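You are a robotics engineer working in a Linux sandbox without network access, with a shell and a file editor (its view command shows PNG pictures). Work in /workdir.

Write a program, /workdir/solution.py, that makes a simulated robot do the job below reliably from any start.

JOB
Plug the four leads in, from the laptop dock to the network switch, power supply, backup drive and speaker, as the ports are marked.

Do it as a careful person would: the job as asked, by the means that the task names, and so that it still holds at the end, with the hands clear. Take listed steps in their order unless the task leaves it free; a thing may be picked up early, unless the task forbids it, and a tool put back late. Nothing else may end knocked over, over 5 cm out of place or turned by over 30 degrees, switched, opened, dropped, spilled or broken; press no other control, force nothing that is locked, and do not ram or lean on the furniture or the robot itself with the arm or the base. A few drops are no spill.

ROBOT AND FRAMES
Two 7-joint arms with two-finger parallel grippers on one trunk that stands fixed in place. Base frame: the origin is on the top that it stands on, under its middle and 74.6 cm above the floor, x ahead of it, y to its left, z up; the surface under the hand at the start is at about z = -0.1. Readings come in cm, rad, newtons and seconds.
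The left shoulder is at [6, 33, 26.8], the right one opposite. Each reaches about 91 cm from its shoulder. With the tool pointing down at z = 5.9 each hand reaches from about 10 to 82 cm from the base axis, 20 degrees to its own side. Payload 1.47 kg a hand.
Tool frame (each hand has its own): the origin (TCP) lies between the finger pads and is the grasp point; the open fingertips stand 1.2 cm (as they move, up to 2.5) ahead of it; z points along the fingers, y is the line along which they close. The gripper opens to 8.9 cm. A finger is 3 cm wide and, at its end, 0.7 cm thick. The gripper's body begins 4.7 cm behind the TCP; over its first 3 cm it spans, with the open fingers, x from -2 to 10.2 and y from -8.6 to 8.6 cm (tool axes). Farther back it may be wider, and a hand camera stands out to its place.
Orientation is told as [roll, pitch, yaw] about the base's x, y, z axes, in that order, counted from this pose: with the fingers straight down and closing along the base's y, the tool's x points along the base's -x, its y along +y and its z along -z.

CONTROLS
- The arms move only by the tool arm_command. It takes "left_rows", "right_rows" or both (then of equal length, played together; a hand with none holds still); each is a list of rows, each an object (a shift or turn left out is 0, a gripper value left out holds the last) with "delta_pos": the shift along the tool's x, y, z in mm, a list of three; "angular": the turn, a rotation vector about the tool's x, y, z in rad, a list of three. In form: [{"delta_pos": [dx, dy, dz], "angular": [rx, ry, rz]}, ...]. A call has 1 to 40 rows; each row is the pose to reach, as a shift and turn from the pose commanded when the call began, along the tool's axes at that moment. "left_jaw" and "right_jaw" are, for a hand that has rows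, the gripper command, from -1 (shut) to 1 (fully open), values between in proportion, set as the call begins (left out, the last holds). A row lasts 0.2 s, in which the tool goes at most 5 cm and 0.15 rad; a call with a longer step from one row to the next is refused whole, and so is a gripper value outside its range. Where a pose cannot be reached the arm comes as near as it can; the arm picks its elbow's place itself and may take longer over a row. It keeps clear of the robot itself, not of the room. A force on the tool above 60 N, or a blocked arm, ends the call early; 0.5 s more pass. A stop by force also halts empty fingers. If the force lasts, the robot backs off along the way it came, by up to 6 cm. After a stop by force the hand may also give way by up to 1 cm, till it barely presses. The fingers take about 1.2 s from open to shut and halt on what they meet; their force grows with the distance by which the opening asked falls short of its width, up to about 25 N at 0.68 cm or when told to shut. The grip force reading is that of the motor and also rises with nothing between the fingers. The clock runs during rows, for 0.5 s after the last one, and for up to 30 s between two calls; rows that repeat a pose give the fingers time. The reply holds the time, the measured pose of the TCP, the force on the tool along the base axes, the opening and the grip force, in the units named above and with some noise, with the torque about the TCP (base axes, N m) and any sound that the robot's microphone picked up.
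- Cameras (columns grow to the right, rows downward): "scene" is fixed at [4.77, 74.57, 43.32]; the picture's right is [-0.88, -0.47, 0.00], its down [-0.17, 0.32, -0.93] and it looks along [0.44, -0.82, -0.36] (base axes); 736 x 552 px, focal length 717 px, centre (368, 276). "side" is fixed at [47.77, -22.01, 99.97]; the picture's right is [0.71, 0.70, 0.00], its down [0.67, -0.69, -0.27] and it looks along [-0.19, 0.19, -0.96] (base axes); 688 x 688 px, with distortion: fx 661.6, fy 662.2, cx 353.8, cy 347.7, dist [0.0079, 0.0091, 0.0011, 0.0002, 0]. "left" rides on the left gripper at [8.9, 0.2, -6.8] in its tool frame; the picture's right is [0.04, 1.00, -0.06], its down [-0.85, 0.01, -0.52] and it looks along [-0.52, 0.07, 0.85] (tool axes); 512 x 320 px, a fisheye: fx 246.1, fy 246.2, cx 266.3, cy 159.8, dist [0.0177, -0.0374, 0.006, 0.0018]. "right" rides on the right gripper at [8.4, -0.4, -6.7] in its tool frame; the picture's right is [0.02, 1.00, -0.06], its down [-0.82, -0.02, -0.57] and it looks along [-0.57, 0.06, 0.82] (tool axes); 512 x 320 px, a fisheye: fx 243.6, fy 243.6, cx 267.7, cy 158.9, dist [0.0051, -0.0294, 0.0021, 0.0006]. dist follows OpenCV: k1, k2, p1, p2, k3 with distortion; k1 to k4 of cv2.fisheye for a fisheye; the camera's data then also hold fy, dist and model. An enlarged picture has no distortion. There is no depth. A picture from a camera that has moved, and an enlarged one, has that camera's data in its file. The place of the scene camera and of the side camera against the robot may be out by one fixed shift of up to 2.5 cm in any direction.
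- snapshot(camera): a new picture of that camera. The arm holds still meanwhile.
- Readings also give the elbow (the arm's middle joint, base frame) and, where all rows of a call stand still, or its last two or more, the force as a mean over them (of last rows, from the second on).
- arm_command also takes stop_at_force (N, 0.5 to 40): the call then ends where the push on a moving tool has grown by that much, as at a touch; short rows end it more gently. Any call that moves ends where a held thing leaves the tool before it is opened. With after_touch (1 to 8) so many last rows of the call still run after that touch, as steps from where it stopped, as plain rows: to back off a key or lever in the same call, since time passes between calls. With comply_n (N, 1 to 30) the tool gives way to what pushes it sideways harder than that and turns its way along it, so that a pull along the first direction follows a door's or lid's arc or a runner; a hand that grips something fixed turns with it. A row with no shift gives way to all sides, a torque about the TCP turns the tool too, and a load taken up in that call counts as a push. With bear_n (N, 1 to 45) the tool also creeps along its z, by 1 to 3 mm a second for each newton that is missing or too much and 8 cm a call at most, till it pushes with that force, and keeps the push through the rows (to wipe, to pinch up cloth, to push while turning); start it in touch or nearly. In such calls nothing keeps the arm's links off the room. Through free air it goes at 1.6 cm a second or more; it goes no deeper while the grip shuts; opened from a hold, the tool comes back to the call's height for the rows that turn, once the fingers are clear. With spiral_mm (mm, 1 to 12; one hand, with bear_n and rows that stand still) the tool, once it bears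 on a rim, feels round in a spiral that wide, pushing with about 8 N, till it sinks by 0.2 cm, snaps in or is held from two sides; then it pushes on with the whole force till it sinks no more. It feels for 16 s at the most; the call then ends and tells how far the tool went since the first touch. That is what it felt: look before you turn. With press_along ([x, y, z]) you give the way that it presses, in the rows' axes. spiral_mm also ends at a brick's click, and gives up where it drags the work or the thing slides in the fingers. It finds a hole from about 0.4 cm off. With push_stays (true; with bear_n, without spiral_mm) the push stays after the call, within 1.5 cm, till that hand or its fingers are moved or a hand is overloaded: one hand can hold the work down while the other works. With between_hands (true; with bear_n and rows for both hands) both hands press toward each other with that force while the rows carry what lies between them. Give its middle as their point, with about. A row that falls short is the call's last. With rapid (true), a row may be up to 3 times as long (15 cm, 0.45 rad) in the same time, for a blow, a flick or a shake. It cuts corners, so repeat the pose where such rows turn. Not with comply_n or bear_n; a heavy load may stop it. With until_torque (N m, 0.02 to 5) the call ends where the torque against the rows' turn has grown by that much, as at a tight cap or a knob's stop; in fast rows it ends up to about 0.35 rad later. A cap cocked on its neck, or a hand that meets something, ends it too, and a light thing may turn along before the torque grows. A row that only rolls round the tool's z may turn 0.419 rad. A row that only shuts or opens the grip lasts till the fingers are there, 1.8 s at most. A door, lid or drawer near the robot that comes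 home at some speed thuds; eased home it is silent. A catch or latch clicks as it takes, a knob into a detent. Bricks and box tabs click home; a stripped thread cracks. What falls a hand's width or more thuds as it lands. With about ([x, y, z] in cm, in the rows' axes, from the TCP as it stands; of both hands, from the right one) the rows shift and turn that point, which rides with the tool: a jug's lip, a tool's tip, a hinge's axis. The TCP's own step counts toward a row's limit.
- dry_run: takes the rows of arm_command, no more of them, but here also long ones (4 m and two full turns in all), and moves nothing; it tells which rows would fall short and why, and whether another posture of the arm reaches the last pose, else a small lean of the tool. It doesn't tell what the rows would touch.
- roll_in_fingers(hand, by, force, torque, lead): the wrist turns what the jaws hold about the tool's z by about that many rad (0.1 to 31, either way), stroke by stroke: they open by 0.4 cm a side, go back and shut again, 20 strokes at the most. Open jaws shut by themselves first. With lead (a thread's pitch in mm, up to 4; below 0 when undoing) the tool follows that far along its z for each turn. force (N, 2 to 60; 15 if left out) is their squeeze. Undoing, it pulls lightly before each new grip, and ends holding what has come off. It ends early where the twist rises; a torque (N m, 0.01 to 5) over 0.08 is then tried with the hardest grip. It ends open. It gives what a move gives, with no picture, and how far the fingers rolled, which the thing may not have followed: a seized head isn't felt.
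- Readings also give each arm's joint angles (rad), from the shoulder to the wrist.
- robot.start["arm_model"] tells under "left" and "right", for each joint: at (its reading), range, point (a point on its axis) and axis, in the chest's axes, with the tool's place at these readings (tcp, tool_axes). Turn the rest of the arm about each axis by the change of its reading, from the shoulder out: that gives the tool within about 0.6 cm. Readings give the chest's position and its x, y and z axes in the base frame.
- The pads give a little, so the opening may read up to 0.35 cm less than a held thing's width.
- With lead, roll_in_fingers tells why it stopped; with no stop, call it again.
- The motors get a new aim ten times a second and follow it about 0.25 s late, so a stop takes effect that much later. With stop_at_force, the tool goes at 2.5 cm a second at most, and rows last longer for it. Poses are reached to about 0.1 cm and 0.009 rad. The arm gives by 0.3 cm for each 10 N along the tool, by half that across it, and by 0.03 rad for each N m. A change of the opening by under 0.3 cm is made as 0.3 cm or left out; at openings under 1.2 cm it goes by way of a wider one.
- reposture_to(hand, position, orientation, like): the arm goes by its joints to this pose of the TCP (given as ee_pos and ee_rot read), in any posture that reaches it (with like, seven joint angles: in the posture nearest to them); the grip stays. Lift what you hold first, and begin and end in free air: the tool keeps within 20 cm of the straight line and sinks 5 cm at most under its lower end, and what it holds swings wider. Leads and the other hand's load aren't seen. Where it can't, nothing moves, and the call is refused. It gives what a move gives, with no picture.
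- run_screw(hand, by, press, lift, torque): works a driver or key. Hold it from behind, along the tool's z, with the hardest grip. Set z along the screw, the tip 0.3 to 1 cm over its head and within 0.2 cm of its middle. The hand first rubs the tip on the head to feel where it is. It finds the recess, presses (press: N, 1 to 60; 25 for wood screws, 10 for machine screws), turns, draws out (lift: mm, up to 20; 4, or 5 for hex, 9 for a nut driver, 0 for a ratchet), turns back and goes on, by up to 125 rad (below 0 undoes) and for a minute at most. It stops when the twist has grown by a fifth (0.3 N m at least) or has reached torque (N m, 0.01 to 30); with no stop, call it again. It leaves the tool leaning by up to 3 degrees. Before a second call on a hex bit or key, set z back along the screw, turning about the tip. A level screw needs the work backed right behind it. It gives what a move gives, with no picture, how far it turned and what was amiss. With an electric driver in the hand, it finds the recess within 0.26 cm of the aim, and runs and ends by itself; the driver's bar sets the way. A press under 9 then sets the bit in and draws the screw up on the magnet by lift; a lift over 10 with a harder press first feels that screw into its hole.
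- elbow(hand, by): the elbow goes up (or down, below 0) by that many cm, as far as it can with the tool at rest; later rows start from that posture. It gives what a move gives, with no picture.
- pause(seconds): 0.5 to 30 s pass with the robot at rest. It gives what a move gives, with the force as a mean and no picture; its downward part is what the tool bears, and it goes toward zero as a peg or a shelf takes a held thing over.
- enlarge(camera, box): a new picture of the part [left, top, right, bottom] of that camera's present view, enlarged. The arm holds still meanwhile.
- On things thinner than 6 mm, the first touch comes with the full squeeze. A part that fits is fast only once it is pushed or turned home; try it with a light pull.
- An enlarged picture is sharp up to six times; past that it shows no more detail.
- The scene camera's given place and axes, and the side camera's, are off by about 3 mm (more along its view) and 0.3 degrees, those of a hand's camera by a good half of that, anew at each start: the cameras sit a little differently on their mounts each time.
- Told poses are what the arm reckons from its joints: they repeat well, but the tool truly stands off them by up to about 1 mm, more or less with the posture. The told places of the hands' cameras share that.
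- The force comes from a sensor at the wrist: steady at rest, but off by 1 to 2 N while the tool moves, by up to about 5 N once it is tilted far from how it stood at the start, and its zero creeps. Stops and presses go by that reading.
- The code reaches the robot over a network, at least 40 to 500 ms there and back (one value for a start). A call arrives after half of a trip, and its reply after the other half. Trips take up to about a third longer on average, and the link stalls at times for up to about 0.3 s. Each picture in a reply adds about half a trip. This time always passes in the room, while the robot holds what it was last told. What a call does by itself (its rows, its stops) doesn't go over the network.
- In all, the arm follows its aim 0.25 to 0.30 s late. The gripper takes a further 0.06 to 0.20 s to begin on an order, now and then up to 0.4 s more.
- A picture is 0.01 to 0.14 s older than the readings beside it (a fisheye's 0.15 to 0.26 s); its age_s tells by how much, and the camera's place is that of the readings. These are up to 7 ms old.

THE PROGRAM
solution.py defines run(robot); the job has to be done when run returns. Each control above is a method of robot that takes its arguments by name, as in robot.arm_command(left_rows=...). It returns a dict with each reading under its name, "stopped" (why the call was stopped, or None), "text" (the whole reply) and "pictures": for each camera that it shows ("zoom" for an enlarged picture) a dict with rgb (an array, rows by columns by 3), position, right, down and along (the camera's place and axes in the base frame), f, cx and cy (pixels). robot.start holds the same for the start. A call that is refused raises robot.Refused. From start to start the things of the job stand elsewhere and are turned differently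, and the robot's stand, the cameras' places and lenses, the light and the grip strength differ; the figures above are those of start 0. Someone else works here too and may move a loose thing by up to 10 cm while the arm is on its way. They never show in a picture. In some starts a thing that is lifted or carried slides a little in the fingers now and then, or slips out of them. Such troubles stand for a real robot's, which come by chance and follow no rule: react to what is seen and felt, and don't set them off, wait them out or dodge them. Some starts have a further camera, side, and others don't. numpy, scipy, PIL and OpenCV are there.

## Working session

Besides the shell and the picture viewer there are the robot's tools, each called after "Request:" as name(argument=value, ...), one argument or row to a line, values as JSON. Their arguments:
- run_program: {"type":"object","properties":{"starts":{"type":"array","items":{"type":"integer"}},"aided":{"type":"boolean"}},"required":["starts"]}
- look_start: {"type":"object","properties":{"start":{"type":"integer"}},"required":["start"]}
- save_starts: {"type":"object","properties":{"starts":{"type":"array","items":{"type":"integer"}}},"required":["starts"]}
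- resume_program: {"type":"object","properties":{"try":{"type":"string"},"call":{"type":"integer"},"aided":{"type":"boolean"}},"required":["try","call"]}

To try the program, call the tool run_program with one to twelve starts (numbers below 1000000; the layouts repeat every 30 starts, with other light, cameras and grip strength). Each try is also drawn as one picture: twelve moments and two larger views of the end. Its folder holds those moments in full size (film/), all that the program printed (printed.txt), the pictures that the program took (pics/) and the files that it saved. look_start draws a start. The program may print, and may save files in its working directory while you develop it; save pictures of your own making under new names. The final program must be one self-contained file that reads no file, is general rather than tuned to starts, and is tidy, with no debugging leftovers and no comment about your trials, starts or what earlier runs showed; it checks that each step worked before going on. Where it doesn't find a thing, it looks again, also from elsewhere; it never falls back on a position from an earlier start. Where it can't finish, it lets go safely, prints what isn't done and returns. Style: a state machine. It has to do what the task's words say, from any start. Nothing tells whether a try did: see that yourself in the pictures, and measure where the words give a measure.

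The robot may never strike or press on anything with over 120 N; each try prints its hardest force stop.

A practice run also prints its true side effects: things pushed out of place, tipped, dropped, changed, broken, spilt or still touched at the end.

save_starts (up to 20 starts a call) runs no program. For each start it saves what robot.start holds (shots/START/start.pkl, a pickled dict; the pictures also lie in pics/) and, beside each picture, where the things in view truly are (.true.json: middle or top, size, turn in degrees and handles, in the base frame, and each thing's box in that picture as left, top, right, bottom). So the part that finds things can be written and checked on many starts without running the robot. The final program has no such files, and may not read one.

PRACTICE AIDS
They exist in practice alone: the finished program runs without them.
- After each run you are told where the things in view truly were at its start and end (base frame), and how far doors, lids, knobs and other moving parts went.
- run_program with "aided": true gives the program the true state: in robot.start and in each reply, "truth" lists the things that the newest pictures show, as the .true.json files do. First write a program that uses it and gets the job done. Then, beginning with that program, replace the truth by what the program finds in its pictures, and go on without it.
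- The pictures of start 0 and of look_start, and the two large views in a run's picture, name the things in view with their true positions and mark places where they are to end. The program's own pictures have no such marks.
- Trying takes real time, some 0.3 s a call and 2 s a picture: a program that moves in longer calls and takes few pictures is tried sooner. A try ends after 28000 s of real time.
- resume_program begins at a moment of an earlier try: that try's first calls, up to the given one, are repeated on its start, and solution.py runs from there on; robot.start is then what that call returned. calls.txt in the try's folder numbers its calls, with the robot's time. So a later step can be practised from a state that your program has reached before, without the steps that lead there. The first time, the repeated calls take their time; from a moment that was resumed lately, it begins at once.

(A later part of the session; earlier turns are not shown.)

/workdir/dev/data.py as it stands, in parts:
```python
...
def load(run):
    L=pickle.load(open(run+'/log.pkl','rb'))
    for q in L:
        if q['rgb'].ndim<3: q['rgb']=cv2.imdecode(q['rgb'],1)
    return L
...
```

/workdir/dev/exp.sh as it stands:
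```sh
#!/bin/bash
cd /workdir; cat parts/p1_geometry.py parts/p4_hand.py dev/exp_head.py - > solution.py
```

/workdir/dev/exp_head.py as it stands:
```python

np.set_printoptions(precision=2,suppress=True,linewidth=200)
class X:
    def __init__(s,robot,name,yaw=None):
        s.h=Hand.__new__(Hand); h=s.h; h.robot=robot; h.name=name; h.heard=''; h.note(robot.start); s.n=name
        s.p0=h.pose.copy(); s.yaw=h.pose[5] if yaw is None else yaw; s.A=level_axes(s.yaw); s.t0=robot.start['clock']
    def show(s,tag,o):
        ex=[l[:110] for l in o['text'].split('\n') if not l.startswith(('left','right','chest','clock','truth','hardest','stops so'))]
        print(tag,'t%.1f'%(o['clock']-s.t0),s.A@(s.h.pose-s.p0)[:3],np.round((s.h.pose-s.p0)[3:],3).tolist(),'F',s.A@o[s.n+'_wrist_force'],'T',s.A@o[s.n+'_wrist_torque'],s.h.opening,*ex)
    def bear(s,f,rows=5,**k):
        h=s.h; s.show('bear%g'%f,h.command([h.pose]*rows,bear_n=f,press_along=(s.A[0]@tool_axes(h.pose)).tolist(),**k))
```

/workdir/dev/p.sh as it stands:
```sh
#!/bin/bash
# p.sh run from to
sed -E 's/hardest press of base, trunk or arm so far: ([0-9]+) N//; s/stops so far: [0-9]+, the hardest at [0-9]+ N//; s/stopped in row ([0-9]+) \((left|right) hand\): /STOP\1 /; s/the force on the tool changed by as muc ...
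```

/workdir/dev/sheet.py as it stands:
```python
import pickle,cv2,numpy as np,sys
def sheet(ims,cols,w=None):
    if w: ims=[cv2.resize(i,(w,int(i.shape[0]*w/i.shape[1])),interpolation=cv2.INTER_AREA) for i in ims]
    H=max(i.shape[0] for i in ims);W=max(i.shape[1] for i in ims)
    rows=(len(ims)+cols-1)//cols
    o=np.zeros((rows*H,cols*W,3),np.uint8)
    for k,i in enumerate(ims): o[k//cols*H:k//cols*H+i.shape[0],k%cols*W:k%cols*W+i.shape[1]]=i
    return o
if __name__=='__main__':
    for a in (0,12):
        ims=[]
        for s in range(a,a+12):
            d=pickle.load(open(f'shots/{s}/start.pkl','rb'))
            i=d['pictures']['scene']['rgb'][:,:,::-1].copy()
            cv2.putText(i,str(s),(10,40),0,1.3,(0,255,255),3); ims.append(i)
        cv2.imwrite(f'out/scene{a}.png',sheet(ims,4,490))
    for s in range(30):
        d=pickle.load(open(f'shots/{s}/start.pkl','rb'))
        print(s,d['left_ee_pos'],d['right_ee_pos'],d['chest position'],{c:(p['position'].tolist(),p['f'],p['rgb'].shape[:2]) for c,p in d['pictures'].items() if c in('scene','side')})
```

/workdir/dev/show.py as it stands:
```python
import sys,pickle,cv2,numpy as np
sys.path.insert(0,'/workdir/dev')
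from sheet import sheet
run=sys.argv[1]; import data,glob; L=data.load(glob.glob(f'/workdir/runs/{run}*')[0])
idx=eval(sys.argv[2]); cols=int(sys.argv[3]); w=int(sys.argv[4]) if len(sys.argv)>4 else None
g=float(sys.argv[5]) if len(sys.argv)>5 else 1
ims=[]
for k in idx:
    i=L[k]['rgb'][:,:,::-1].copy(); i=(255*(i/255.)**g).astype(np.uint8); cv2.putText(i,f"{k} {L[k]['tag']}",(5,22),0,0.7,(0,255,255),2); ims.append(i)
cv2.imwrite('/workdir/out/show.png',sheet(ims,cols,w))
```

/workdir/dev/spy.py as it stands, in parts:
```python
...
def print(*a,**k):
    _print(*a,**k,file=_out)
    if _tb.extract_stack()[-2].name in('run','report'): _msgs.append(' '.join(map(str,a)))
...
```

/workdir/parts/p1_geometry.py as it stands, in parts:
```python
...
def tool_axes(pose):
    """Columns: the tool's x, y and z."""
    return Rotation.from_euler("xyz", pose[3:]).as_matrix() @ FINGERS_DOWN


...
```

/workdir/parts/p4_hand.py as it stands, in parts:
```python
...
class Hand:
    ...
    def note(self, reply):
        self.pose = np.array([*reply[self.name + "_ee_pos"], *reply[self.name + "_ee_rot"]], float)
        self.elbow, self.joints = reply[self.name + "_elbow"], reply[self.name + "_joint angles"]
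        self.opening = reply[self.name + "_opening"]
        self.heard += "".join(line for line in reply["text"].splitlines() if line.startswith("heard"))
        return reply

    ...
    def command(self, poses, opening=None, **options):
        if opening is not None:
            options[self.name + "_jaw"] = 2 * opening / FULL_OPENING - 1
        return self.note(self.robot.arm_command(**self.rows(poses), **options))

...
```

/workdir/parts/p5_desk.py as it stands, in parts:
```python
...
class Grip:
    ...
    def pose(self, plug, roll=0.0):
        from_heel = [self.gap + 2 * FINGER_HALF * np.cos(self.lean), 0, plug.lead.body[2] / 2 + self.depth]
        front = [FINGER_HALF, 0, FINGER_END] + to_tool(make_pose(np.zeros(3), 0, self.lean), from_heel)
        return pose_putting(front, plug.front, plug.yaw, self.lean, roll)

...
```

```bash
cd /workdir && f(){ sed -E 's/ E-?[0-9]+ J[-0-9.,]+//' | cut -c1-140; }; dev/p.sh 021_88 | awk '/== push_home.*sound laptop/{c=11} /seat sound/{print} c&&c--' | f | head -56;  dev/p.sh 021_88 | grep -B14 -m1 "seat network" | f;  for s in 77 88 72; do dev/p.sh 021_$s | grep -B4 -E "seat (network|power) (0.[2-9]|None)" | grep -E "check_seat|seat " | tr '\n' ' ' | sed -E 's/== check_seat call [0-9]+ t [0-9]+//g'; echo; done
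```

```text
== push_home call 268 t 534 pic 62 sound laptop dock
 269 r [-1.12 0. -0.02] [-0. 0. -0.15] [-0.38 -0.16 0.3 ] 1.16 g3.5 STOP14 touch
 270 r [-0.76 -0.05 0.14] [ 0. 0.01 -0.15] [-8.85 -0.99 2.5 ] 1.16 b10.0
 271 r [-0.6 -0.07 0.15] [-0. 0.01 -0.15] [-18.25 -3.07 4.7 ] 1.16 b18.0
 272 r [-0.59 -0.05 0.16] [-0. 0.02 -0.15] [-25.93 -5.69 6.8 ] 1.16 b26.0
 273 r [-0.57 -0.05 0.16] [-0.01 0.02 -0.15] [-33.25 -6.13 8.1 ] 1.16 b34.0
 274 r [-0.54 -0.05 0.17] [-0.01 0.03 -0.15] [-42.38 -9.89 10.9 ] 1.16 b42.0
 275 r [-0.54 -0.05 0.16] [-0.01 0.04 -0.15] [-1.35 -0.41 0.2 ] 1.16 g3.5 STOP3 touch
 276 r [-0.54 -0.05 0.16] [-0.01 0.04 -0.15] [-0.02 0.1 0.3 ] 2.32
 277 r [-0.51 -0.08 5.16] [-0.01 0.04 -0.15] [ 0.41 -0.04 -0.2 ] 2.32
== check_seat call 277 t 553 pic 62 sound laptop dock
 seat sound 0.72
== push_home call 284 t 566 pic 63 sound laptop dock
 285 r [-0.97 -0.01 0.05] [-0. -0.13 -0.15] [0.07 0.82 0. ] 0.65 g3.5 STOP3 touch
 286 r [-0.7 0. 0.1] [-0. -0.12 -0.15] [-9.7 -0.11 0.8 ] 0.65 b10.0
 287 r [-0.52 0.04 -0. ] [-0. -0.11 -0.15] [-18.31 -0.75 2. ] 0.65 b18.0
 288 r [-0.47 0.09 -0.03] [-0.01 -0.1 -0.15] [-26.34 -3.73 4.6 ] 0.65 b26.0
 289 r [-0.24 0.09 0.01] [-0.01 -0.09 -0.15] [-36.28 -4.28 5.8 ] 0.65 b34.0
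 290 r [-0.22 0.1 0.02] [-0.01 -0.08 -0.15] [-42.79 -6.62 8.8 ] 0.65 b42.0
 291 r [-0.22 0.08 0.07] [-0.01 -0.08 -0.15] [-1.05 -1.08 1.1 ] 0.65 g3.5 STOP5 touch
 292 r [-2.35 -0.02 -0.01] [ 0.01 -0.13 -0.15] [ 0.23 -0.17 -0.1 ] 0.65 g35
push_home: the sound plug did not go home
== recover call 292 t 582 pic 63 sound laptop dock
== push_home call 311 t 623 pic 67 sound laptop dock
 312 r [-1.23 -0.01 0.04] [ 0. -0. -0.15] [-0.53 -0.49 0.2 ] 1.16 g3.5 STOP13 touch
 313 r [-0.79 -0.04 0.26] [ 0. 0.01 -0.15] [-10.03 -1.88 3.1 ] 1.16 b10.0
 314 r [-0.67 -0.03 0.26] [ 0. 0.01 -0.15] [-18.88 -2.86 4.6 ] 1.16 b18.0
 315 r [-0.67 -0.02 0.27] [-0. 0.01 -0.15] [-26.39 -5.36 6.5 ] 1.16 b26.0
 316 r [-0.65 -0.02 0.27] [-0. 0.02 -0.15] [-33.46 -6.06 8.3 ] 1.16 b34.0
 317 r [-0.62 -0.01 0.27] [-0.01 0.03 -0.15] [-41.02 -8.26 10.5 ] 1.16 b42.0
 318 r [-0.62 -0.01 0.26] [-0.01 0.03 -0.15] [-1.6 -0.15 0.5 ] 1.16 g3.5 STOP2 touch
 319 r [-0.62 -0.01 0.26] [-0.01 0.03 -0.15] [0.1 0.02 0.3 ] 2.32
 320 r [-0.65 -0.03 5.27] [-0.01 0.03 -0.15] [-0.11 0.08 0.2 ] 2.32
== check_seat call 320 t 641 pic 67 sound laptop dock
 seat sound 0.8
== push_home call 327 t 654 pic 68 sound laptop dock
 328 r [-1.03 0.02 -0.02] [ 0. -0.13 -0.16] [0.17 0.23 0.1 ] 0.65 g3.5 STOP3 touch
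 329 r [-0.76 0.02 -0.02] [-0. -0.12 -0.16] [-9.77 -0.93 2. ] 0.65 b10.0
 330 r [-0.68 0.09 -0.02] [-0.01 -0.11 -0.15] [-18.34 -2.47 4. ] 0.65 b18.0
 331 r [-0.61 0.11 -0.02] [-0.01 -0.1 -0.15] [-25.95 -2.96 4.3 ] 0.65 b26.0
 332 r [-0.52 0.14 -0.03] [-0.01 -0.09 -0.15] [-34.28 -4.07 6.8 ] 0.65 b34.0
 333 r [-0.49 0.14 -0.01] [-0.01 -0.08 -0.15] [-43.59 -6.03 9.3 ] 0.65 b42.0
 334 r [-0.5 0.08 0.06] [-0.01 -0.08 -0.15] [-1.99 -1.53 2.1 ] 0.65 g3.5 STOP4 touch
 335 r [-2.38 0.01 -0. ] [ 0. -0.13 -0.15] [-0.04 -0.41 -0.1 ] 0.65 g35
push_home: the sound plug did not go home
== recover call 335 t 671 pic 68 sound laptop dock
== push_home call 354 t 711 pic 72 sound laptop dock
 355 r [-1.1 0.01 0.07] [ 0. -0.01 -0.15] [-0.02 0.1 0.6 ] 1.16 g3.5 STOP13 touch
 356 r [-0.75 -0.05 0.27] [ 0. 0. -0.15] [-8.6 -0.64 2.7 ] 1.16 b10.0
 357 r [-0.57 -0.04 0.24] [ 0. 0.01 -0.15] [-17.77 -2.89 4.6 ] 1.16 b18.0
 358 r [-0.56 -0.03 0.24] [-0. 0.01 -0.15] [-25.98 -4.08 6.9 ] 1.16 b26.0
 359 r [-0.54 -0.03 0.24] [-0.01 0.02 -0.15] [-33.52 -6.37 8.9 ] 1.16 b34.0
 360 r [-0.53 -0.03 0.26] [-0.01 0.03 -0.15] [-43.24 -8.31 11.1 ] 1.16 b42.0
 361 r [-0.51 -0.02 0.25] [-0.01 0.04 -0.15] [-0.76 -0.32 0.1 ] 1.16 g3.5 STOP6 touch
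 362 r [-0.51 -0.02 0.25] [-0.01 0.04 -0.15] [ 0.21 -0.07 0.3 ] 2.32
 363 r [-0.5 -0. 5.25] [-0.01 0.04 -0.15] [-0.11 0.08 0.2 ] 2.32
 40 r [-2.11 0.08 -0.07] [ 0. 0. -0.15] [-0.05 0.3 0.1 ] 1.52 g8
 41 r [-2.07 -0.01 0.04] [ 0. 0. -0.15] [-0.1 -0.02 -0.2 ] 1.52
== push_home call 41 t 82 pic 17 network laptop dock
 42 r [-0.99 0.04 0.12] [-0.01 -0. -0.16] [-1.25 -0.4 2.5 ] 1.48 g3.5 STOP14 touch
 43 r [-0.71 0.02 0.16] [-0.01 0.01 -0.15] [-9.72 -1.93 1.4 ] 1.48 b10.0
 44 r [-0.56 0.03 0.14] [-0.01 0.02 -0.15] [-16.97 -4.08 3. ] 1.52 b18.0
 45 r [-0.53 0.03 0.16] [-0.01 0.02 -0.15] [-24.79 -7.13 6.7 ] 1.52 b26.0
 46 r [-0.5 0.02 0.2 ] [-0.01 0.04 -0.16] [-34.37 -9.34 7.7 ] 1.52 b34.0
 47 r [-0.46 0.04 0.2 ] [-0.01 0.04 -0.15] [-42.12 -10.86 10.7 ] 1.52 b42.0
 48 r [-0.46 0.04 0.18] [-0.02 0.04 -0.15] [-0.89 -0.75 1.9 ] 1.52 g3.5 STOP4 touch
 49 r [-0.46 0.05 0.18] [-0.02 0.04 -0.15] [-0.1 -0.02 0.4 ] 2.68
 50 r [-0.47 0.04 5.24] [-0.02 0.04 -0.15] [-0.15 0.28 0. ] 2.72
== check_seat call 50 t 101 pic 17 network laptop dock
 51 r [49.19 -0.89 13.36] [-0. 0. -0.15] [0.1 0. 0. ] 8.87
 seat network 0.6
 pic 33 network network switch  seat network 0.4  pic 39 power power supply  seat power None  pic 100 power power supply  seat power None 
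 pic 17 network laptop dock  seat network 0.6  pic 36 power laptop dock  seat power 0.28 
 pic 28 network network switch  seat network 0.28  pic 55 power laptop dock  seat power 0.24  pic 62 power power supply  seat power None  seat power -0.04  pic 130 power power supply  seat power None 
```

```bash
cd /workdir && grep -m8 -E "gauge \(" runs/021_start88/trace.txt | cut -c1-70; grep touch\ runs/021_start88/trace.txt | grep -v since | tail -1; dev/exp.sh <<'E'
def run(robot):
    x=X(robot,'right',-0.155); h=x.h; inward=x.A[0]; tip=np.array([-3.45,0,1.88])
    def press(f,d=np.zeros(6),give=30):
        o=h.command([h.pose+d]*7,bear_n=f,comply_n=give,about=tip.tolist(),press_along=(inward@tool_axes(h.pose)).tolist()); x.show('b%g'%f,o); return np.array(o['right_wrist_force'])
    F=press(10,give=2); F=press(18); last=18
    for f in (18,26,26,34,34,42):
        side=(F-inward*(F@inward))*f/last; last=f
        F=press(f,np.r_[side*[.012,.012,.02],0,0,0])
        if 'snap' in h.heard: break
E
```

```text
  gauge ('network', array([0.06, 2.28, 2.94]), 0.98)
  gauge ('network', array([ 0.18, 33.5 ,  3.08]), 0.96)
  gauge ('power', array([ 0.13, 19.04,  3.02]), 0.94)
  gauge ('power', array([0.14, 6.66, 2.96]), 0.88)
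  gauge ('drive', array([ 0.08, -6.51,  2.99]), 0.96)
  gauge ('drive', array([  0.08, -18.91,   2.92]), 0.98)
  gauge ('sound', array([ 0.11, -2.14,  3.  ]), 0.93)
  gauge ('sound', array([ 0.1 , -2.09,  3.01]), 0.94)
```

Request:
resume_program(
  try="021_start88",
  call=269,
)

```text
start 88: the program ran to its end; ended at 554 s after 8 calls; force stops 0; side effects: dock sound lead a is still touched; picture: runs/023_start88/film.png
truly, at the start (base frame, cm): network lead middle [26.1, 18.6, 0.3]; network plug middle [25.9, -2.2, 0.7], turned -137.0 degrees; network plug middle [45.9, 26.1, 0.5], turned -86.0 degrees; power lead middle [35.7, 17.7, 0.1]; power plug middle [37.0, 7.5, 0.5], turned -127.0 degrees; power plug middle [45.9, 19.3, 0.5], turned -123.0 degrees; drive lead middle [25.0, -12.8, 0.1]; drive plug middle [33.1, -7.3, 0.4], turned -101.0 degrees; drive plug middle [31.5, -17.2, 0.4], turned -71.0 degrees; sound lead middle [19.5, -13.4, 0.2]; sound plug middle [28.1, 4.5, 0.5], turned -89.0 degrees; sound plug middle [35.7, -25.1, 0.5], turned -84.0 degrees
truly, at the end (base frame, cm): network lead middle [35.9, 16.4, 0.7]; network plug middle [45.0, -0.6, 2.9], turned -97.0 degrees; network plug middle [50.0, 30.4, 2.9], turned -99.0 degrees; power lead middle [39.2, 11.5, 1.6]; power plug middle [45.4, 3.8, 2.8], turned -98.0 degrees; power plug middle [47.4, 16.1, 2.9], turned -99.0 degrees; drive lead middle [35.0, -14.3, 1.8]; drive plug middle [43.3, -9.1, 2.9], turned -100.0 degrees; drive plug middle [41.3, -21.4, 2.9], turned -99.0 degrees; sound lead middle [26.1, -14.6, 0.6]; sound plug middle [43.5, -4.8, 3.2], turned -96.0 degrees; sound plug middle [35.7, -25.2, 0.5], turned -82.0 degrees
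b10 t2.1 [ 0.38 -0.06  0.17] [0.004, 0.008, 0.001] F [-9.83 -1.23  2.8 ] T [-0.03  0.07 -0.03] 1.16
b18 t4.3 [ 0.52 -0.06  0.15] [0.002, 0.013, 0.001] F [-18.15  -3.04   4.4 ] T [-0.07  0.06 -0.1 ] 1.16
b18 t6.4 [ 0.52 -0.06  0.15] [0.0, 0.013, 0.001] F [-19.92  -4.02   3.1 ] T [-0.07  0.03 -0.08] 1.16
b26 t8.5 [ 0.53 -0.06  0.16] [0.0, 0.016, 0.003] F [-27.93  -3.25   2.9 ] T [-0.06 -0.09 -0.17] 1.16
b26 t10.6 [ 0.53 -0.06  0.16] [0.002, 0.016, 0.005] F [-25.42  -1.85   2.2 ] T [-0.04 -0.02 -0.13] 1.16
b34 t12.7 [ 0.55 -0.06  0.16] [0.0, 0.023, 0.005] F [-34.54  -3.07   2.7 ] T [-0.1  -0.07 -0.13] 1.16
b34 t14.8 [ 0.55 -0.07  0.16] [0.0, 0.027, 0.007] F [-33.71  -2.53   0.6 ] T [-0.08 -0.   -0.12] 1.16
b42 t16.9 [ 0.59 -0.06  0.18] [-0.001, 0.037, 0.007] F [-41.57  -4.07   2.3 ] T [-0.09  0.19 -0.16] 1.16
```

```bash
cd /workdir && cat >> dev/exp_head.py <<'E'
    def truth(s):
        o=s.h.robot.snapshot(camera=s.n); T=o['truth']; T=T['things'] if isinstance(T,dict) else T
        for t in T:
            if 'plug' in t['name'] and np.linalg.norm(np.array(t['centre'])-s.h.pose[:3])<4.2: print('   truth',{k:v for k,v in t.items() if k not in('name','box','size','handles')},s.h.pose)
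E
dev/exp.sh <<'E'
def run(robot):
    x=X(robot,'right',-0.155); h=x.h; inward=x.A[0]; tip=np.array([-3.45,0,1.88])
    def press(f,d=np.zeros(6),give=30):
        o=h.command([h.pose+d]*7,bear_n=f,comply_n=give,about=tip.tolist(),press_along=(inward@tool_axes(h.pose)).tolist()); x.show('b%g'%f,o); return np.array(o['right_wrist_force'])
    x.truth()
    for f in (10,18,26,34):
        F=press(f); x.truth()
        if 'snap' in h.heard: break
E
grep "touch \[" runs/021_start88/trace.txt | grep -v since| tail -1
```

```text
  touch [-0.02 -0.02 -0.01 -0.02 -0.01 -0.05  0.01  0.01  0.01 -0.01  0.   -0.04]
```

Request:
resume_program(
  try="021_start88",
  call=269,
  aided=true,
)

```text
start 88: the program ran to its end; ended at 547 s after 9 calls; force stops 0; side effects: dock sound lead a is still touched; picture: runs/024_start88/film.png
truly, at the start (base frame, cm): network lead middle [26.1, 18.6, 0.3]; network plug middle [25.9, -2.2, 0.7], turned -137.0 degrees; network plug middle [45.9, 26.1, 0.5], turned -86.0 degrees; power lead middle [35.7, 17.7, 0.1]; power plug middle [37.0, 7.5, 0.5], turned -127.0 degrees; power plug middle [45.9, 19.3, 0.5], turned -123.0 degrees; drive lead middle [25.0, -12.8, 0.1]; drive plug middle [33.1, -7.3, 0.4], turned -101.0 degrees; drive plug middle [31.5, -17.2, 0.4], turned -71.0 degrees; sound lead middle [19.5, -13.4, 0.2]; sound plug middle [28.1, 4.5, 0.5], turned -89.0 degrees; sound plug middle [35.7, -25.1, 0.5], turned -84.0 degrees
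truly, at the end (base frame, cm): network lead middle [35.9, 16.4, 0.7]; network plug middle [45.0, -0.6, 2.9], turned -97.0 degrees; network plug middle [50.0, 30.4, 2.9], turned -99.0 degrees; power lead middle [39.2, 11.5, 1.6]; power plug middle [45.4, 3.8, 2.8], turned -98.0 degrees; power plug middle [47.4, 16.1, 2.9], turned -99.0 degrees; drive lead middle [35.0, -14.3, 1.8]; drive plug middle [43.3, -9.1, 2.9], turned -100.0 degrees; drive plug middle [41.3, -21.4, 2.9], turned -99.0 degrees; sound lead middle [26.1, -14.6, 0.6]; sound plug middle [43.5, -4.7, 3.2], turned -97.0 degrees; sound plug middle [35.7, -25.2, 0.5], turned -82.0 degrees
   truth {'centre': [43.0, -4.6, 3.0], 'yaw': -97.0, 'tilt': 83, 'foot_top_z': [2.0, 4.1]} [42.23 -4.47  4.84 -0.    0.   -0.15]
b10 t2.4 [ 0.4  -0.05  0.16] [0.002, 0.006, -0.002] F [-9.83 -3.16  4.6 ] T [-0.04  0.01 -0.09] 1.16
   truth {'centre': [43.4, -4.7, 3.2], 'yaw': -97.0, 'tilt': 83, 'foot_top_z': [2.1, 4.2]} [42.62 -4.58  5.    0.    0.01 -0.15]
b18 t4.8 [ 0.53 -0.03  0.16] [0.0, 0.009, 0.0] F [-18.97  -4.89   6.8 ] T [-0.1  -0.08 -0.14] 1.16
   truth {'centre': [43.5, -4.7, 3.2], 'yaw': -97.0, 'tilt': 82, 'foot_top_z': [2.1, 4.2]} [42.75 -4.58  5.   -0.    0.01 -0.15]
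b26 t7.3 [ 0.53 -0.03  0.16] [-0.001, 0.011, 0.0] F [-26.35  -7.56   8.7 ] T [-0.11 -0.15 -0.16] 1.16
   truth {'centre': [43.5, -4.7, 3.2], 'yaw': -97.0, 'tilt': 82, 'foot_top_z': [2.1, 4.2]} [42.75 -4.58  5.   -0.    0.01 -0.15]
b34 t9.7 [ 0.56 -0.01  0.16] [-0.005, 0.021, 0.001] F [-35.49  -9.29  11.  ] T [-0.18 -0.07 -0.19] 1.16
   truth {'centre': [43.5, -4.7, 3.2], 'yaw': -97.0, 'tilt': 82, 'foot_top_z': [2.1, 4.2]} [42.78 -4.57  5.   -0.01  0.02 -0.15]
```

```bash
cd /workdir && cat > dev/tilt.py <<'E'
import pickle,sys,numpy as np
for r in sys.argv[1:]:
    L=pickle.load(open(f'/workdir/runs/{r.replace("_","_start")}/log.pkl','rb')); out=[]
    for i,q in enumerate(L):
        if q['tag'] in('sight_plug','check_seat') and q['truth']:
            T=q['truth']; T=T['things'] if isinstance(T,dict) else T
            c=np.array(q['position']); a=np.array(q['along']); p=c+a*((0.5 if q['tag']=='sight_plug' else 3)-c[2])/a[2]
            t=min((t for t in T if 'plug' in t['name']),key=lambda t:np.linalg.norm(t['centre']-p),default=None)
            if t: out.append(('' if q['tag']=='sight_plug' else '>')+t['name'][0]+str(t.get('tilt')))
    print(r,*out)
E
python dev/tilt.py 021_{60,77,62,88,72,89,67,82}; for s in 77 88 72 89; do echo $s $(dev/p.sh 021_$s | grep -A2 "== push_home" | grep -E "push_home| b10" | sed -E 's/== push_home call [0-9]+ t [0-9]+ pic [0-9]+ (.).*/\1/; s/^ [0-9]+ (.) \[([^]]*)\].*/\1[\2]/'); done
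```

```text
021_60 n90 >n90 n90 >n90 p90 >p90 p90 >p90 d90 >d90 d90 >d90 s90 >s90 d90 s90 >s91 >s91 >d90 >d90 >s90 >n90 >p90 >p90 >n90
021_77 d90 >n89 n90 >n90 p90 >p90 p90 >p90 d90 >d89 d89 >d88 s90 >s91 s90 >s90 s90 >s90 >s90 >d88 >d90 >s90 >n90 >p90 >p92 >n91
021_62 s90 >n90 n90 >n90 s90 >p88 p90 >p89 d90 >d90 d90 d90 >d90 d90 >s90 s90 >s92 s90 >s92 p89 p89 >s91 >d90 >d90 >n90 >n90 >p93 >p90 >n90
021_88 d90 >n87 n90 >n90 p90 >p89 n90 >p89 d90 >d90 s90 >d90 p91 n90 n90 >s90 n90 >s92 d90 >s90 d90 >s92 >s92 >d90 >d90 >s90 >n90 >p91 >p90 >n90
021_72 p90 >n91 n90 >n90 p90 p90 p90 s90 p90 >p90 p90 >p90 d90 >d90 d90 >d90 s90 s90 s90 >s91 n90 >s90 >s90 >d90 >d90 >s90 >n90 >p93 >p91 >n91
021_89 d90 >n89 n90 >n90 p90 >p90 n90 >p90 s90 s90 s90 s90 d88 >d87 d90 >d90 s90 >s92 d89 >s90 >s90 >d90 >d89 >s90 >n90 >n90 >p90 >n90
021_67 n88 >n89 n90 >n90 p90 >p90 p90 >p90 d90 >d89 d90 >d91 d90 >s89 s90 >s92 s90 >s92 >s92 >d91 >d90 >s90 >n89 >p90 >p90 >n90
021_82 n88 >n89 p90 p88 p88 p90 >p90 p90 p90 p88 p90 >p90 d90 >d91 d90 >d90 d91 >s88
77 n r[-0.43 -0.04 0.06] n l[-0.45 -0.02 -0. ] n l[-0.52 -0.01 0.01] p l[ 0.18 -0.01 0.1 ] p l[-0.21 -0.03 -0.05] p r[-0.26 -0.04 0.1 ] d r[-0.49 0.02 0.12] d r[-0.57 -0.04 0.09] s r[-0.45 0.04 -0.07] s r[-0.62 0.03 -0.01] s r[-0.47 -0.05 -0.06] s r[-0.39 -0.02 0.08] p l[-0.18 -0.04 -0.07]
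88 n r[-0.71 0.02 0.16] n l[-0.65 -0.08 -0.04] n l[-0.43 -0. 0.05] p l[-0.39 0.01 0.08] p l[-0.83 -0.03 0.06] p l[-0.47 -0.05 -0.01] d r[-0.46 -0.01 0. ] d r[-0.57 0.01 0.08] s r[-0.76 -0.05 0.14] s r[-0.7 0. 0.1] s r[-0.79 -0.04 0.26] s r[-0.76 0.02 -0.02] s r[-0.75 -0.05 0.27] s r[-0.69 0.07 0.01] s r[-0.49 0.06 -0.01]
72 n l[-0.51 -0.02 0. ] n l[-0.2 0.01 0.07] n l[-0.52 -0.03 -0.03] p l[-0.33 -0.05 0.06] p l[-0.45 -0.04 -0.11] p l[-0.42 -0.03 0.09] p l[-0.19 -0.02 0.06] d l[-0.43 -0.05 0.04] d l[-0.52 -0.04 0.11] s r[-0.45 -0.02 -0.04] s l[-0.37 -0.01 0.08] p l[-0.18 -0.01 0.04]
89 n l[-0.28 -0.06 0.09] n l[-0.34 -0.01 0.07] p l[-0.43 -0.07 0.05] p l[-0.35 -0.05 0.02] d r[-0.44 0.02 0.06] d r[-0.53 -0. 0.08] s r[-0.54 -0.03 -0.09] s r[-0.58 -0.01 0.02] s r[-0.44 -0.03 0.04]
```

```bash
cd /workdir && dev/exp.sh <<'E'
def run(robot):
    x=X(robot,'right',-0.155); h=x.h; inward=x.A[0]; tip=np.array([-3.45,0,1.88])
    def press(f,a=0,give=30):
        rows=[{'delta_pos':[0,0,0],'angular':[0,-a*min(k/3,1),0]} for k in range(1,8)]
        o=h.note(robot.arm_command(right_rows=rows,bear_n=f,comply_n=give,about=tip.tolist(),press_along=(inward@tool_axes(h.pose)).tolist())); x.show('b%g'%f,o)
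    press(10,give=2); press(18)
    for k in range(5):
        press(18,.04)
    x.truth()
    for k in range(5):
        press(18,-.04)
    x.truth(); press(26); press(34); x.truth()
E
```

```text
(no output)
```

Request:
resume_program(
  try="021_start88",
  call=269,
  aided=true,
)

```text
start 88: the program ran to its end; ended at 568 s after 17 calls; force stops 0; side effects: dock sound lead a is still touched; picture: runs/025_start88/film.png
truly, at the start (base frame, cm): network lead middle [26.1, 18.6, 0.3]; network plug middle [25.9, -2.2, 0.7], turned -137.0 degrees; network plug middle [45.9, 26.1, 0.5], turned -86.0 degrees; power lead middle [35.7, 17.7, 0.1]; power plug middle [37.0, 7.5, 0.5], turned -127.0 degrees; power plug middle [45.9, 19.3, 0.5], turned -123.0 degrees; drive lead middle [25.0, -12.8, 0.1]; drive plug middle [33.1, -7.3, 0.4], turned -101.0 degrees; drive plug middle [31.5, -17.2, 0.4], turned -71.0 degrees; sound lead middle [19.5, -13.4, 0.2]; sound plug middle [28.1, 4.5, 0.5], turned -89.0 degrees; sound plug middle [35.7, -25.1, 0.5], turned -84.0 degrees
truly, at the end (base frame, cm): network lead middle [35.9, 16.4, 0.7]; network plug middle [45.0, -0.6, 2.9], turned -97.0 degrees; network plug middle [50.0, 30.4, 2.9], turned -99.0 degrees; power lead middle [39.2, 11.5, 1.6]; power plug middle [45.4, 3.8, 2.8], turned -98.0 degrees; power plug middle [47.4, 16.1, 2.9], turned -99.0 degrees; drive lead middle [35.0, -14.3, 1.8]; drive plug middle [43.3, -9.1, 2.9], turned -100.0 degrees; drive plug middle [41.3, -21.4, 2.9], turned -99.0 degrees; sound lead middle [26.6, -14.6, 0.4]; sound plug middle [44.3, -4.9, 2.9], turned -99.0 degrees; sound plug middle [35.7, -25.2, 0.5], turned -81.0 degrees
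b10 t2.1 [ 0.38 -0.06  0.17] [0.004, 0.008, 0.001] F [-9.83 -1.23  2.8 ] T [-0.03  0.07 -0.03] 1.16
b18 t4.3 [ 0.52 -0.06  0.15] [0.002, 0.013, 0.001] F [-18.15  -3.04   4.4 ] T [-0.07  0.06 -0.1 ] 1.16
b18 t6.4 [ 0.6  -0.03  0.04] [0.0, -0.031, 0.0] F [-17.65  -2.96   4.9 ] T [-0.01 -0.01 -0.06] 1.16
b18 t8.5 [ 0.68 -0.06 -0.07] [0.004, -0.066, 0.0] F [-19.54  -3.86   5.5 ] T [-0.03  0.09 -0.1 ] 1.16
b18 t10.6 [ 0.74 -0.05 -0.17] [0.001, -0.103, 0.0] F [-18.47  -3.59   5.4 ] T [-0.03  0.17 -0.11] 1.16
b18 t12.7 [ 0.7  -0.06 -0.35] [0.002, -0.143, 0.002] F [-16.81  -1.92   4.7 ] T [-0.05  0.15 -0.07] 1.16
b18 t14.8 [ 0.66 -0.06 -0.42] [0.004, -0.178, -0.003] F [-18.05  -3.02   6.  ] T [ 0.    0.52 -0.14] 1.16
   truth {'centre': [44.0, -4.8, 2.8], 'yaw': -100.0, 'tilt': 93, 'foot_top_z': [1.9, 3.6]} [42.87 -4.63  4.42  0.   -0.17 -0.15]
b18 t17.2 [ 0.92 -0.05 -0.34] [0.002, -0.145, -0.003] F [-15.58  -2.64   4.2 ] T [ 0.02  0.2  -0.07] 1.16
b18 t19.3 [ 1.14 -0.04 -0.2 ] [0.003, -0.108, -0.002] F [-16.19  -2.63   5.3 ] T [-0.03  0.15 -0.06] 1.16 heard: snap
b18 t21.4 [ 1.17 -0.05 -0.14] [0.004, -0.078, -0.004] F [-18.76  -3.03   2.7 ] T [-0.05 -0.36 -0.13] 1.16
b18 t23.6 [ 1.25 -0.04 -0.12] [0.0, -0.047, -0.004] F [-18.03  -3.12   0.5 ] T [-0.09 -0.42 -0.14] 1.16
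b18 t25.7 [ 1.34 -0.03 -0.08] [-0.003, -0.001, -0.006] F [-17.56  -3.55  -1.  ] T [-0.1  -0.33 -0.12] 1.16
   truth {'centre': [44.3, -4.9, 3.0], 'yaw': -98.0, 'tilt': 87, 'foot_top_z': [2.1, 3.8]} [43.55 -4.71  4.76 -0.01  0.   -0.16]
b26 t28.1 [ 1.38 -0.04 -0.07] [-0.005, 0.013, -0.005] F [-26.44  -5.65   0.8 ] T [-0.12 -0.08 -0.16] 1.16
b34 t30.2 [ 1.41 -0.04 -0.06] [-0.005, 0.023, -0.003] F [-33.84  -6.91   2.8 ] T [-0.13  0.09 -0.21] 1.16
   truth {'centre': [44.3, -4.9, 2.9], 'yaw': -99.0, 'tilt': 88, 'foot_top_z': [2.1, 3.8]} [43.62 -4.73  4.78 -0.01  0.03 -0.15]
```

```bash
cd /workdir && cat parts/p3_plugs.py && python dev/show.py 021_start77 "39,100" 2 420 0.6 && cp out/show.png out/a.png; python dev/show.py 021_start72 "62,63,130" 3 420 0.6
```

```text
# ------------------------------------------------------------ finding plugs

LIKELY, SURE = 0.55, 0.74     # a plug's match
CORD_STEP = 0.5
K1,K2,K3,K4=2.5,0.3,0.2,1.4


@dataclass
class Plug:
    lead: Lead
    middle: np.ndarray      # of its body
    yaw: float              # the way its tip points
    match: float

    def along(self, distance):
        return self.middle + ahead(self.yaw) * distance

    @property
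    def front(self):
        return self.along(self.lead.body[0] / 2)

    @property
    def tail(self):
        return self.along(-self.lead.body[0] / 2 - BOOT)


def squash(rise):
    return rise / np.hypot(rise, 0.22)


def ring(x, radius):
    angles = np.linspace(0, 2 * np.pi, 16, endpoint=False)
    return np.stack([np.full(16, x), radius * np.cos(angles), radius * np.sin(angles)], 1)


def edge_points(outline, spacing):
    """Points round a convex outline that runs anticlockwise, with their outward normals."""
    sides = np.roll(outline, -1, 0) - outline
    lengths = np.linalg.norm(sides, axis=1) + 1e-9
    ends = np.cumsum(lengths)
    walked = np.arange(spacing / 2, ends[-1], spacing)
    side = np.searchsorted(ends, walked)
    heading = sides[side] / lengths[side, None]
    return outline[side] + heading * (walked - ends[side] + lengths[side])[:, None], heading[:, ::-1] * [1, -1]


def plug_outline(lead, yaw, sight):
    """A plug's edge as cast along the line of sight onto its level.

    Gives points, their outward normals, and weights that average them into
    the body's two flanks, its front and the boot.
    """
    half = np.array(lead.body) / 2
    if lead.is_round:
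        body = np.vstack([ring(-half[0], half[1]), ring(half[0], half[1])])
    else:
        body = CORNERS * (half - [0, 0, 0.08])
    boot = np.vstack([ring(-half[0], 0.36), ring(-half[0] - BOOT, 0.25)])
    cast = level_axes(yaw) @ np.vstack([np.eye(2), -sight[:2] / sight[2]])
    (body, body_normals), (boot, boot_normals) = (
        edge_points(cv2.convexHull(np.float32(solid @ cast))[:, 0], 0.15) for solid in (body, boot))
    points, normals = np.vstack([body, boot]), np.vstack([body_normals, boot_normals])
    on_body = np.arange(len(points)) < len(body)
    off_body = ((points[:, None] - body) * body_normals).sum(-1).max(1) > 0.08
    forward, left = level_axes(yaw)[:2, :2] @ normals.T
    parts = np.array([on_body & (left > 0.7), on_body & (left < -0.7),
                      on_body & (forward > 0.7), off_body & (abs(left) > 0.8)])
    return points, normals, (parts / np.maximum(parts.sum(1, keepdims=True), 1)).T


class DeskMap:
    """A view laid flat just over the desk, with what has each lead's colour."""

    def __init__(self, view, desk, hiding, is_desk, cell):
        self.view, self.desk, self.cell = view, desk, cell
        self.level = desk + 0.55
        rows, cols = view.grey.shape
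        corners = view.at_height([[0, 0], [cols, 0], [0, rows], [cols, rows]], self.level)[:, :2]
        self.origin = np.maximum(corners.min(0), view.eye[:2] - 45)
        end = np.minimum(corners.max(0), view.eye[:2] + 45)
        x, y = np.meshgrid(*(np.arange(a, b, cell) for a, b in zip(self.origin, end)), indexing="ij")
        grid = np.stack([x, y, np.full_like(x, self.level)], -1)

        hidden = np.zeros(view.grey.shape, np.uint8)
        for solid in hiding:
            if ((solid - view.eye) @ view.axes[2]).min() > 1:
                cv2.fillConvexPoly(hidden, cv2.convexHull(np.int32(view.project(solid))), 255)
        self.seen = view.shows(grid) & is_desk(grid) & (view.sample(hidden, grid) == 0)

        logs = np.log(view.sample(blur(view.rgb, 0.7), grid) + 12)
        logs -= self.bare_desk(logs)
        self.tint = {lead: logs @ np.float32(lead.hue) for lead in LEADS}
        colourful = np.max([self.tint[lead] for lead in LEADS if not lead.is_black], 0)
        self.mask = {}
        for lead, tint in self.tint.items():
            if lead.is_black:
                tint -= np.maximum(colourful - 0.15, 0)
                shade = cv2.morphologyEx(np.where(self.seen, tint, 9), cv2.MORPH_OPEN, self.disc(1.0))
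                found = (tint - shade > 0.25) & (tint > 0.25) & (colourful < 0.3)
            else:
                found = (tint >= colourful) & (tint > 0.28)
            self.mask[lead] = cv2.morphologyEx(np.uint8(found & self.seen), cv2.MORPH_OPEN, self.disc(0.11))

    def disc(self, radius):
        return cv2.getStructuringElement(cv2.MORPH_ELLIPSE, (2 * round(radius / self.cell) + 1,) * 2)

    def bare_desk(self, logs):
        """The desk's own shade, as it would be without the leads."""
        every = round(0.4 / self.cell)
        unseen = ~self.seen[::every, ::every]
        nearest = ndimage.distance_transform_edt(unseen, return_distances=False, return_indices=True)
        coarse = ndimage.median_filter(logs[::every, ::every][tuple(nearest)], (15, 15, 1))
        return cv2.resize(blur(coarse, 1.0), logs.shape[1::-1])

    def read(self, layer, points):
        where = np.moveaxis((points[..., :2] - self.origin) / self.cell, -1, 0)
        return ndimage.map_coordinates(layer, where, output=np.float32, order=1)

    def agreement(self, lead, middles, yaw, reach):
        """Up to 1 for each middle: how well a plug and the start of its cord fit there."""
        def tint(offsets):
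            return self.read(self.tint[lead], middles[:, None] + offsets)

        sight = np.append(middles.mean(0), self.level) - self.view.eye
        points, normals, parts = plug_outline(lead, yaw, sight)
        rise = tint(points - normals * reach) - tint(points + normals * reach)
        if lead.is_black and reach < 0.1:       # only crispness tells its edge from a shadow's
            slope = (tint(points - normals * 2.5 * reach) - tint(points + normals * 2.5 * reach)) / 2.5
            rise = K1 * abs(rise - slope) + K2 * rise
        edges = (squash(rise) * self.read(self.seen, middles[:, None] + points - normals * reach)) @ parts

        bends = yaw + np.array([-0.3, -0.15, 0, 0.15, 0.3])
        ways = np.repeat(np.stack([np.cos(bends), np.sin(bends)], 1), 3, axis=0)
        cord = -ahead(yaw)[:2] * (lead.body[0] / 2 + BOOT) - ways * np.tile([0.4, 0.8, 1.2], 5)[:, None]
        ridge = self.ridge(lead, middles[:, None] + cord, ways).reshape(-1, 5, 3).mean(2).max(1)
        signs = np.column_stack([edges, ridge])
        return (1 - K3) * signs.mean(1) + K3 * signs.min(1)

    def ridge(self, lead, points, ways):
        """Up to 1 where the lead's cord runs through the points along these ways."""
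        aside = ways[..., ::-1] * [-0.45, 0.45]
        on, left, right = (self.read(self.tint[lead], points + aside * side) for side in (0, 1, -1))
        return squash(on - np.maximum(left, right)) * self.read(self.seen, points)

    def fit_plug(self, lead, near):
        def best_of(middle, yaws, span, reach):
            shifts = np.stack(np.meshgrid(*[np.arange(-span, span + 0.01, reach)] * 2), -1).reshape(-1, 2)
            scores = np.array([self.agreement(lead, middle + shifts, yaw, reach) for yaw in yaws])
            turned, shifted = np.unravel_index(scores.argmax(), scores.shape)
            return np.append(middle + shifts[shifted], yaws[turned]), scores.max()

        pose, match = best_of(near, np.arange(-np.pi, np.pi, np.pi / 16), 1.0, 0.2)
        if match > 0.25:
            reach = K4 * self.cell
            pose, _ = best_of(pose[:2], pose[2] + np.linspace(-0.24, 0.24, 9), 0.45, reach)
            best = minimize(lambda p: -self.agreement(lead, p[None, :2], p[2], reach)[0], pose,
                            method="Nelder-Mead", options={"xatol": 0.004, "fatol": 0.002, "maxfev": 80,
                                                           "initial_simplex": pose + np.eye(4, 3) * 0.05})
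            pose, match = best.x, -best.fun
        return Plug(lead, np.append(pose[:2], self.desk + lead.body[2] / 2), wrap(pose[2]), match)

    def plugs(self, lead):
        """The plugs of this lead that lie in view, the surest first."""
        solid = cv2.morphologyEx(self.mask[lead], cv2.MORPH_CLOSE, self.disc(0.3))
        bulk = blur(np.float32(solid), 0.55 / self.cell)
        found = []
        for _ in range(7):
            _, most, _, (col, row) = cv2.minMaxLoc(bulk)
            if most < 0.5:
                break
            cv2.circle(bulk, (col, row), round(1.4 / self.cell), 0, -1)
            found.append(self.fit_plug(lead, self.origin + np.array([row, col]) * self.cell))
        if lead.is_black:
            coloured = [plug for other in LEADS if not other.is_black for plug in self.plugs(other)]
            found = [plug for plug in found if all(level_distance(plug.middle, c.middle) > 1.25 for c in coloured)]
        return distinct([plug for plug in found if plug.match > LIKELY])

    def cord(self, plug):
        """Points half a centimetre apart along the cord, from this plug as far as it can be followed."""
        bends = np.linspace(-0.3, 0.3, 7)
        start = self.view.at_height(self.view.project(plug.tail), self.level)
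        paths, headings, scores = start[None, None, :2], np.array([plug.yaw + np.pi]), np.zeros(1)
        best, best_score = paths[0], 0.0
        while scores[0] > best_score - 3.5 and paths.shape[1] < 130:
            headings = (headings[:, None] + bends).ravel()
            ways = np.stack([np.cos(headings), np.sin(headings)], 1)
            paths = np.repeat(paths, len(bends), axis=0)
            ends = paths[:, -1] + CORD_STEP * ways
            scores = (scores[:, None] - 3 * bends ** 2).ravel() + self.ridge(plug.lead, ends, ways).clip(0) - 0.35
            order = np.argsort(-scores)
            cells = np.round(np.column_stack([ends / 0.15, headings / 0.15]))[order]
            kept = order[np.sort(np.unique(cells, axis=0, return_index=True)[1])[:60]]
            paths, headings, scores = np.hstack([paths, ends[:, None]])[kept], headings[kept], scores[kept]
            if scores[0] > best_score:
                best, best_score = paths[0], scores[0]
        return np.column_stack([best, np.full(len(best), self.desk)])

    def standoff(self, home):
        """How far a plug's shoulders stand behind those of this one; None if there are none."""
        (length, width, _), step = home.lead.body, 0.04
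        out, aside = np.meshgrid(np.arange(-1.4, 3.0, step), np.arange(-1.7, 1.7, step), indexing="ij")
        grid = home.along(-length / 2) + np.stack([-out, aside], -1) @ level_axes(home.yaw)[:2]
        drawn = np.float32(abs(aside) < np.interp(out, [-0.02, 0.02, BOOT], [width / 2, 0.36, 0.22]))
        seen, drawn = (squash(5 * np.gradient(blur(layer, 1.0), axis=1))
                       for layer in (self.read(self.tint[home.lead], grid), drawn))
        drawn = drawn[10:-35, 10:-10] ** 3
        _, match, _, (_, row) = cv2.minMaxLoc(cv2.matchTemplate(seen, drawn / abs(drawn).sum(), cv2.TM_CCORR))
        return (row - 10) * step if match > LIKELY else None

    def clutter(self, lead, middle, yaw, half_length, half_width):
        """The area that other leads cover in a rectangle; what is merely dark counts for little."""
        along, across = np.meshgrid(np.arange(-half_length, half_length, 0.1), np.arange(-half_width, half_width, 0.1))
        points = middle + along[..., None] * ahead(yaw) + across[..., None] * leftward(yaw)
        return 0.01 * sum(self.read(self.mask[other], points).sum() * (0.03 if other.is_black else 1)
                          for other in LEADS if other is not lead)


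def distinct(plugs):
    """Of plugs that overlap, only the best."""
    def spine(plug):
        return np.linspace(plug.tail, plug.front, 8)

    kept = []
    for plug in sorted(plugs, key=lambda p: -p.match):
        if all(np.sort(level_distance(spine(plug)[:, None], spine(other)).min(1))[1] > 0.95 for other in kept):
            kept.append(plug)
    return kept
```

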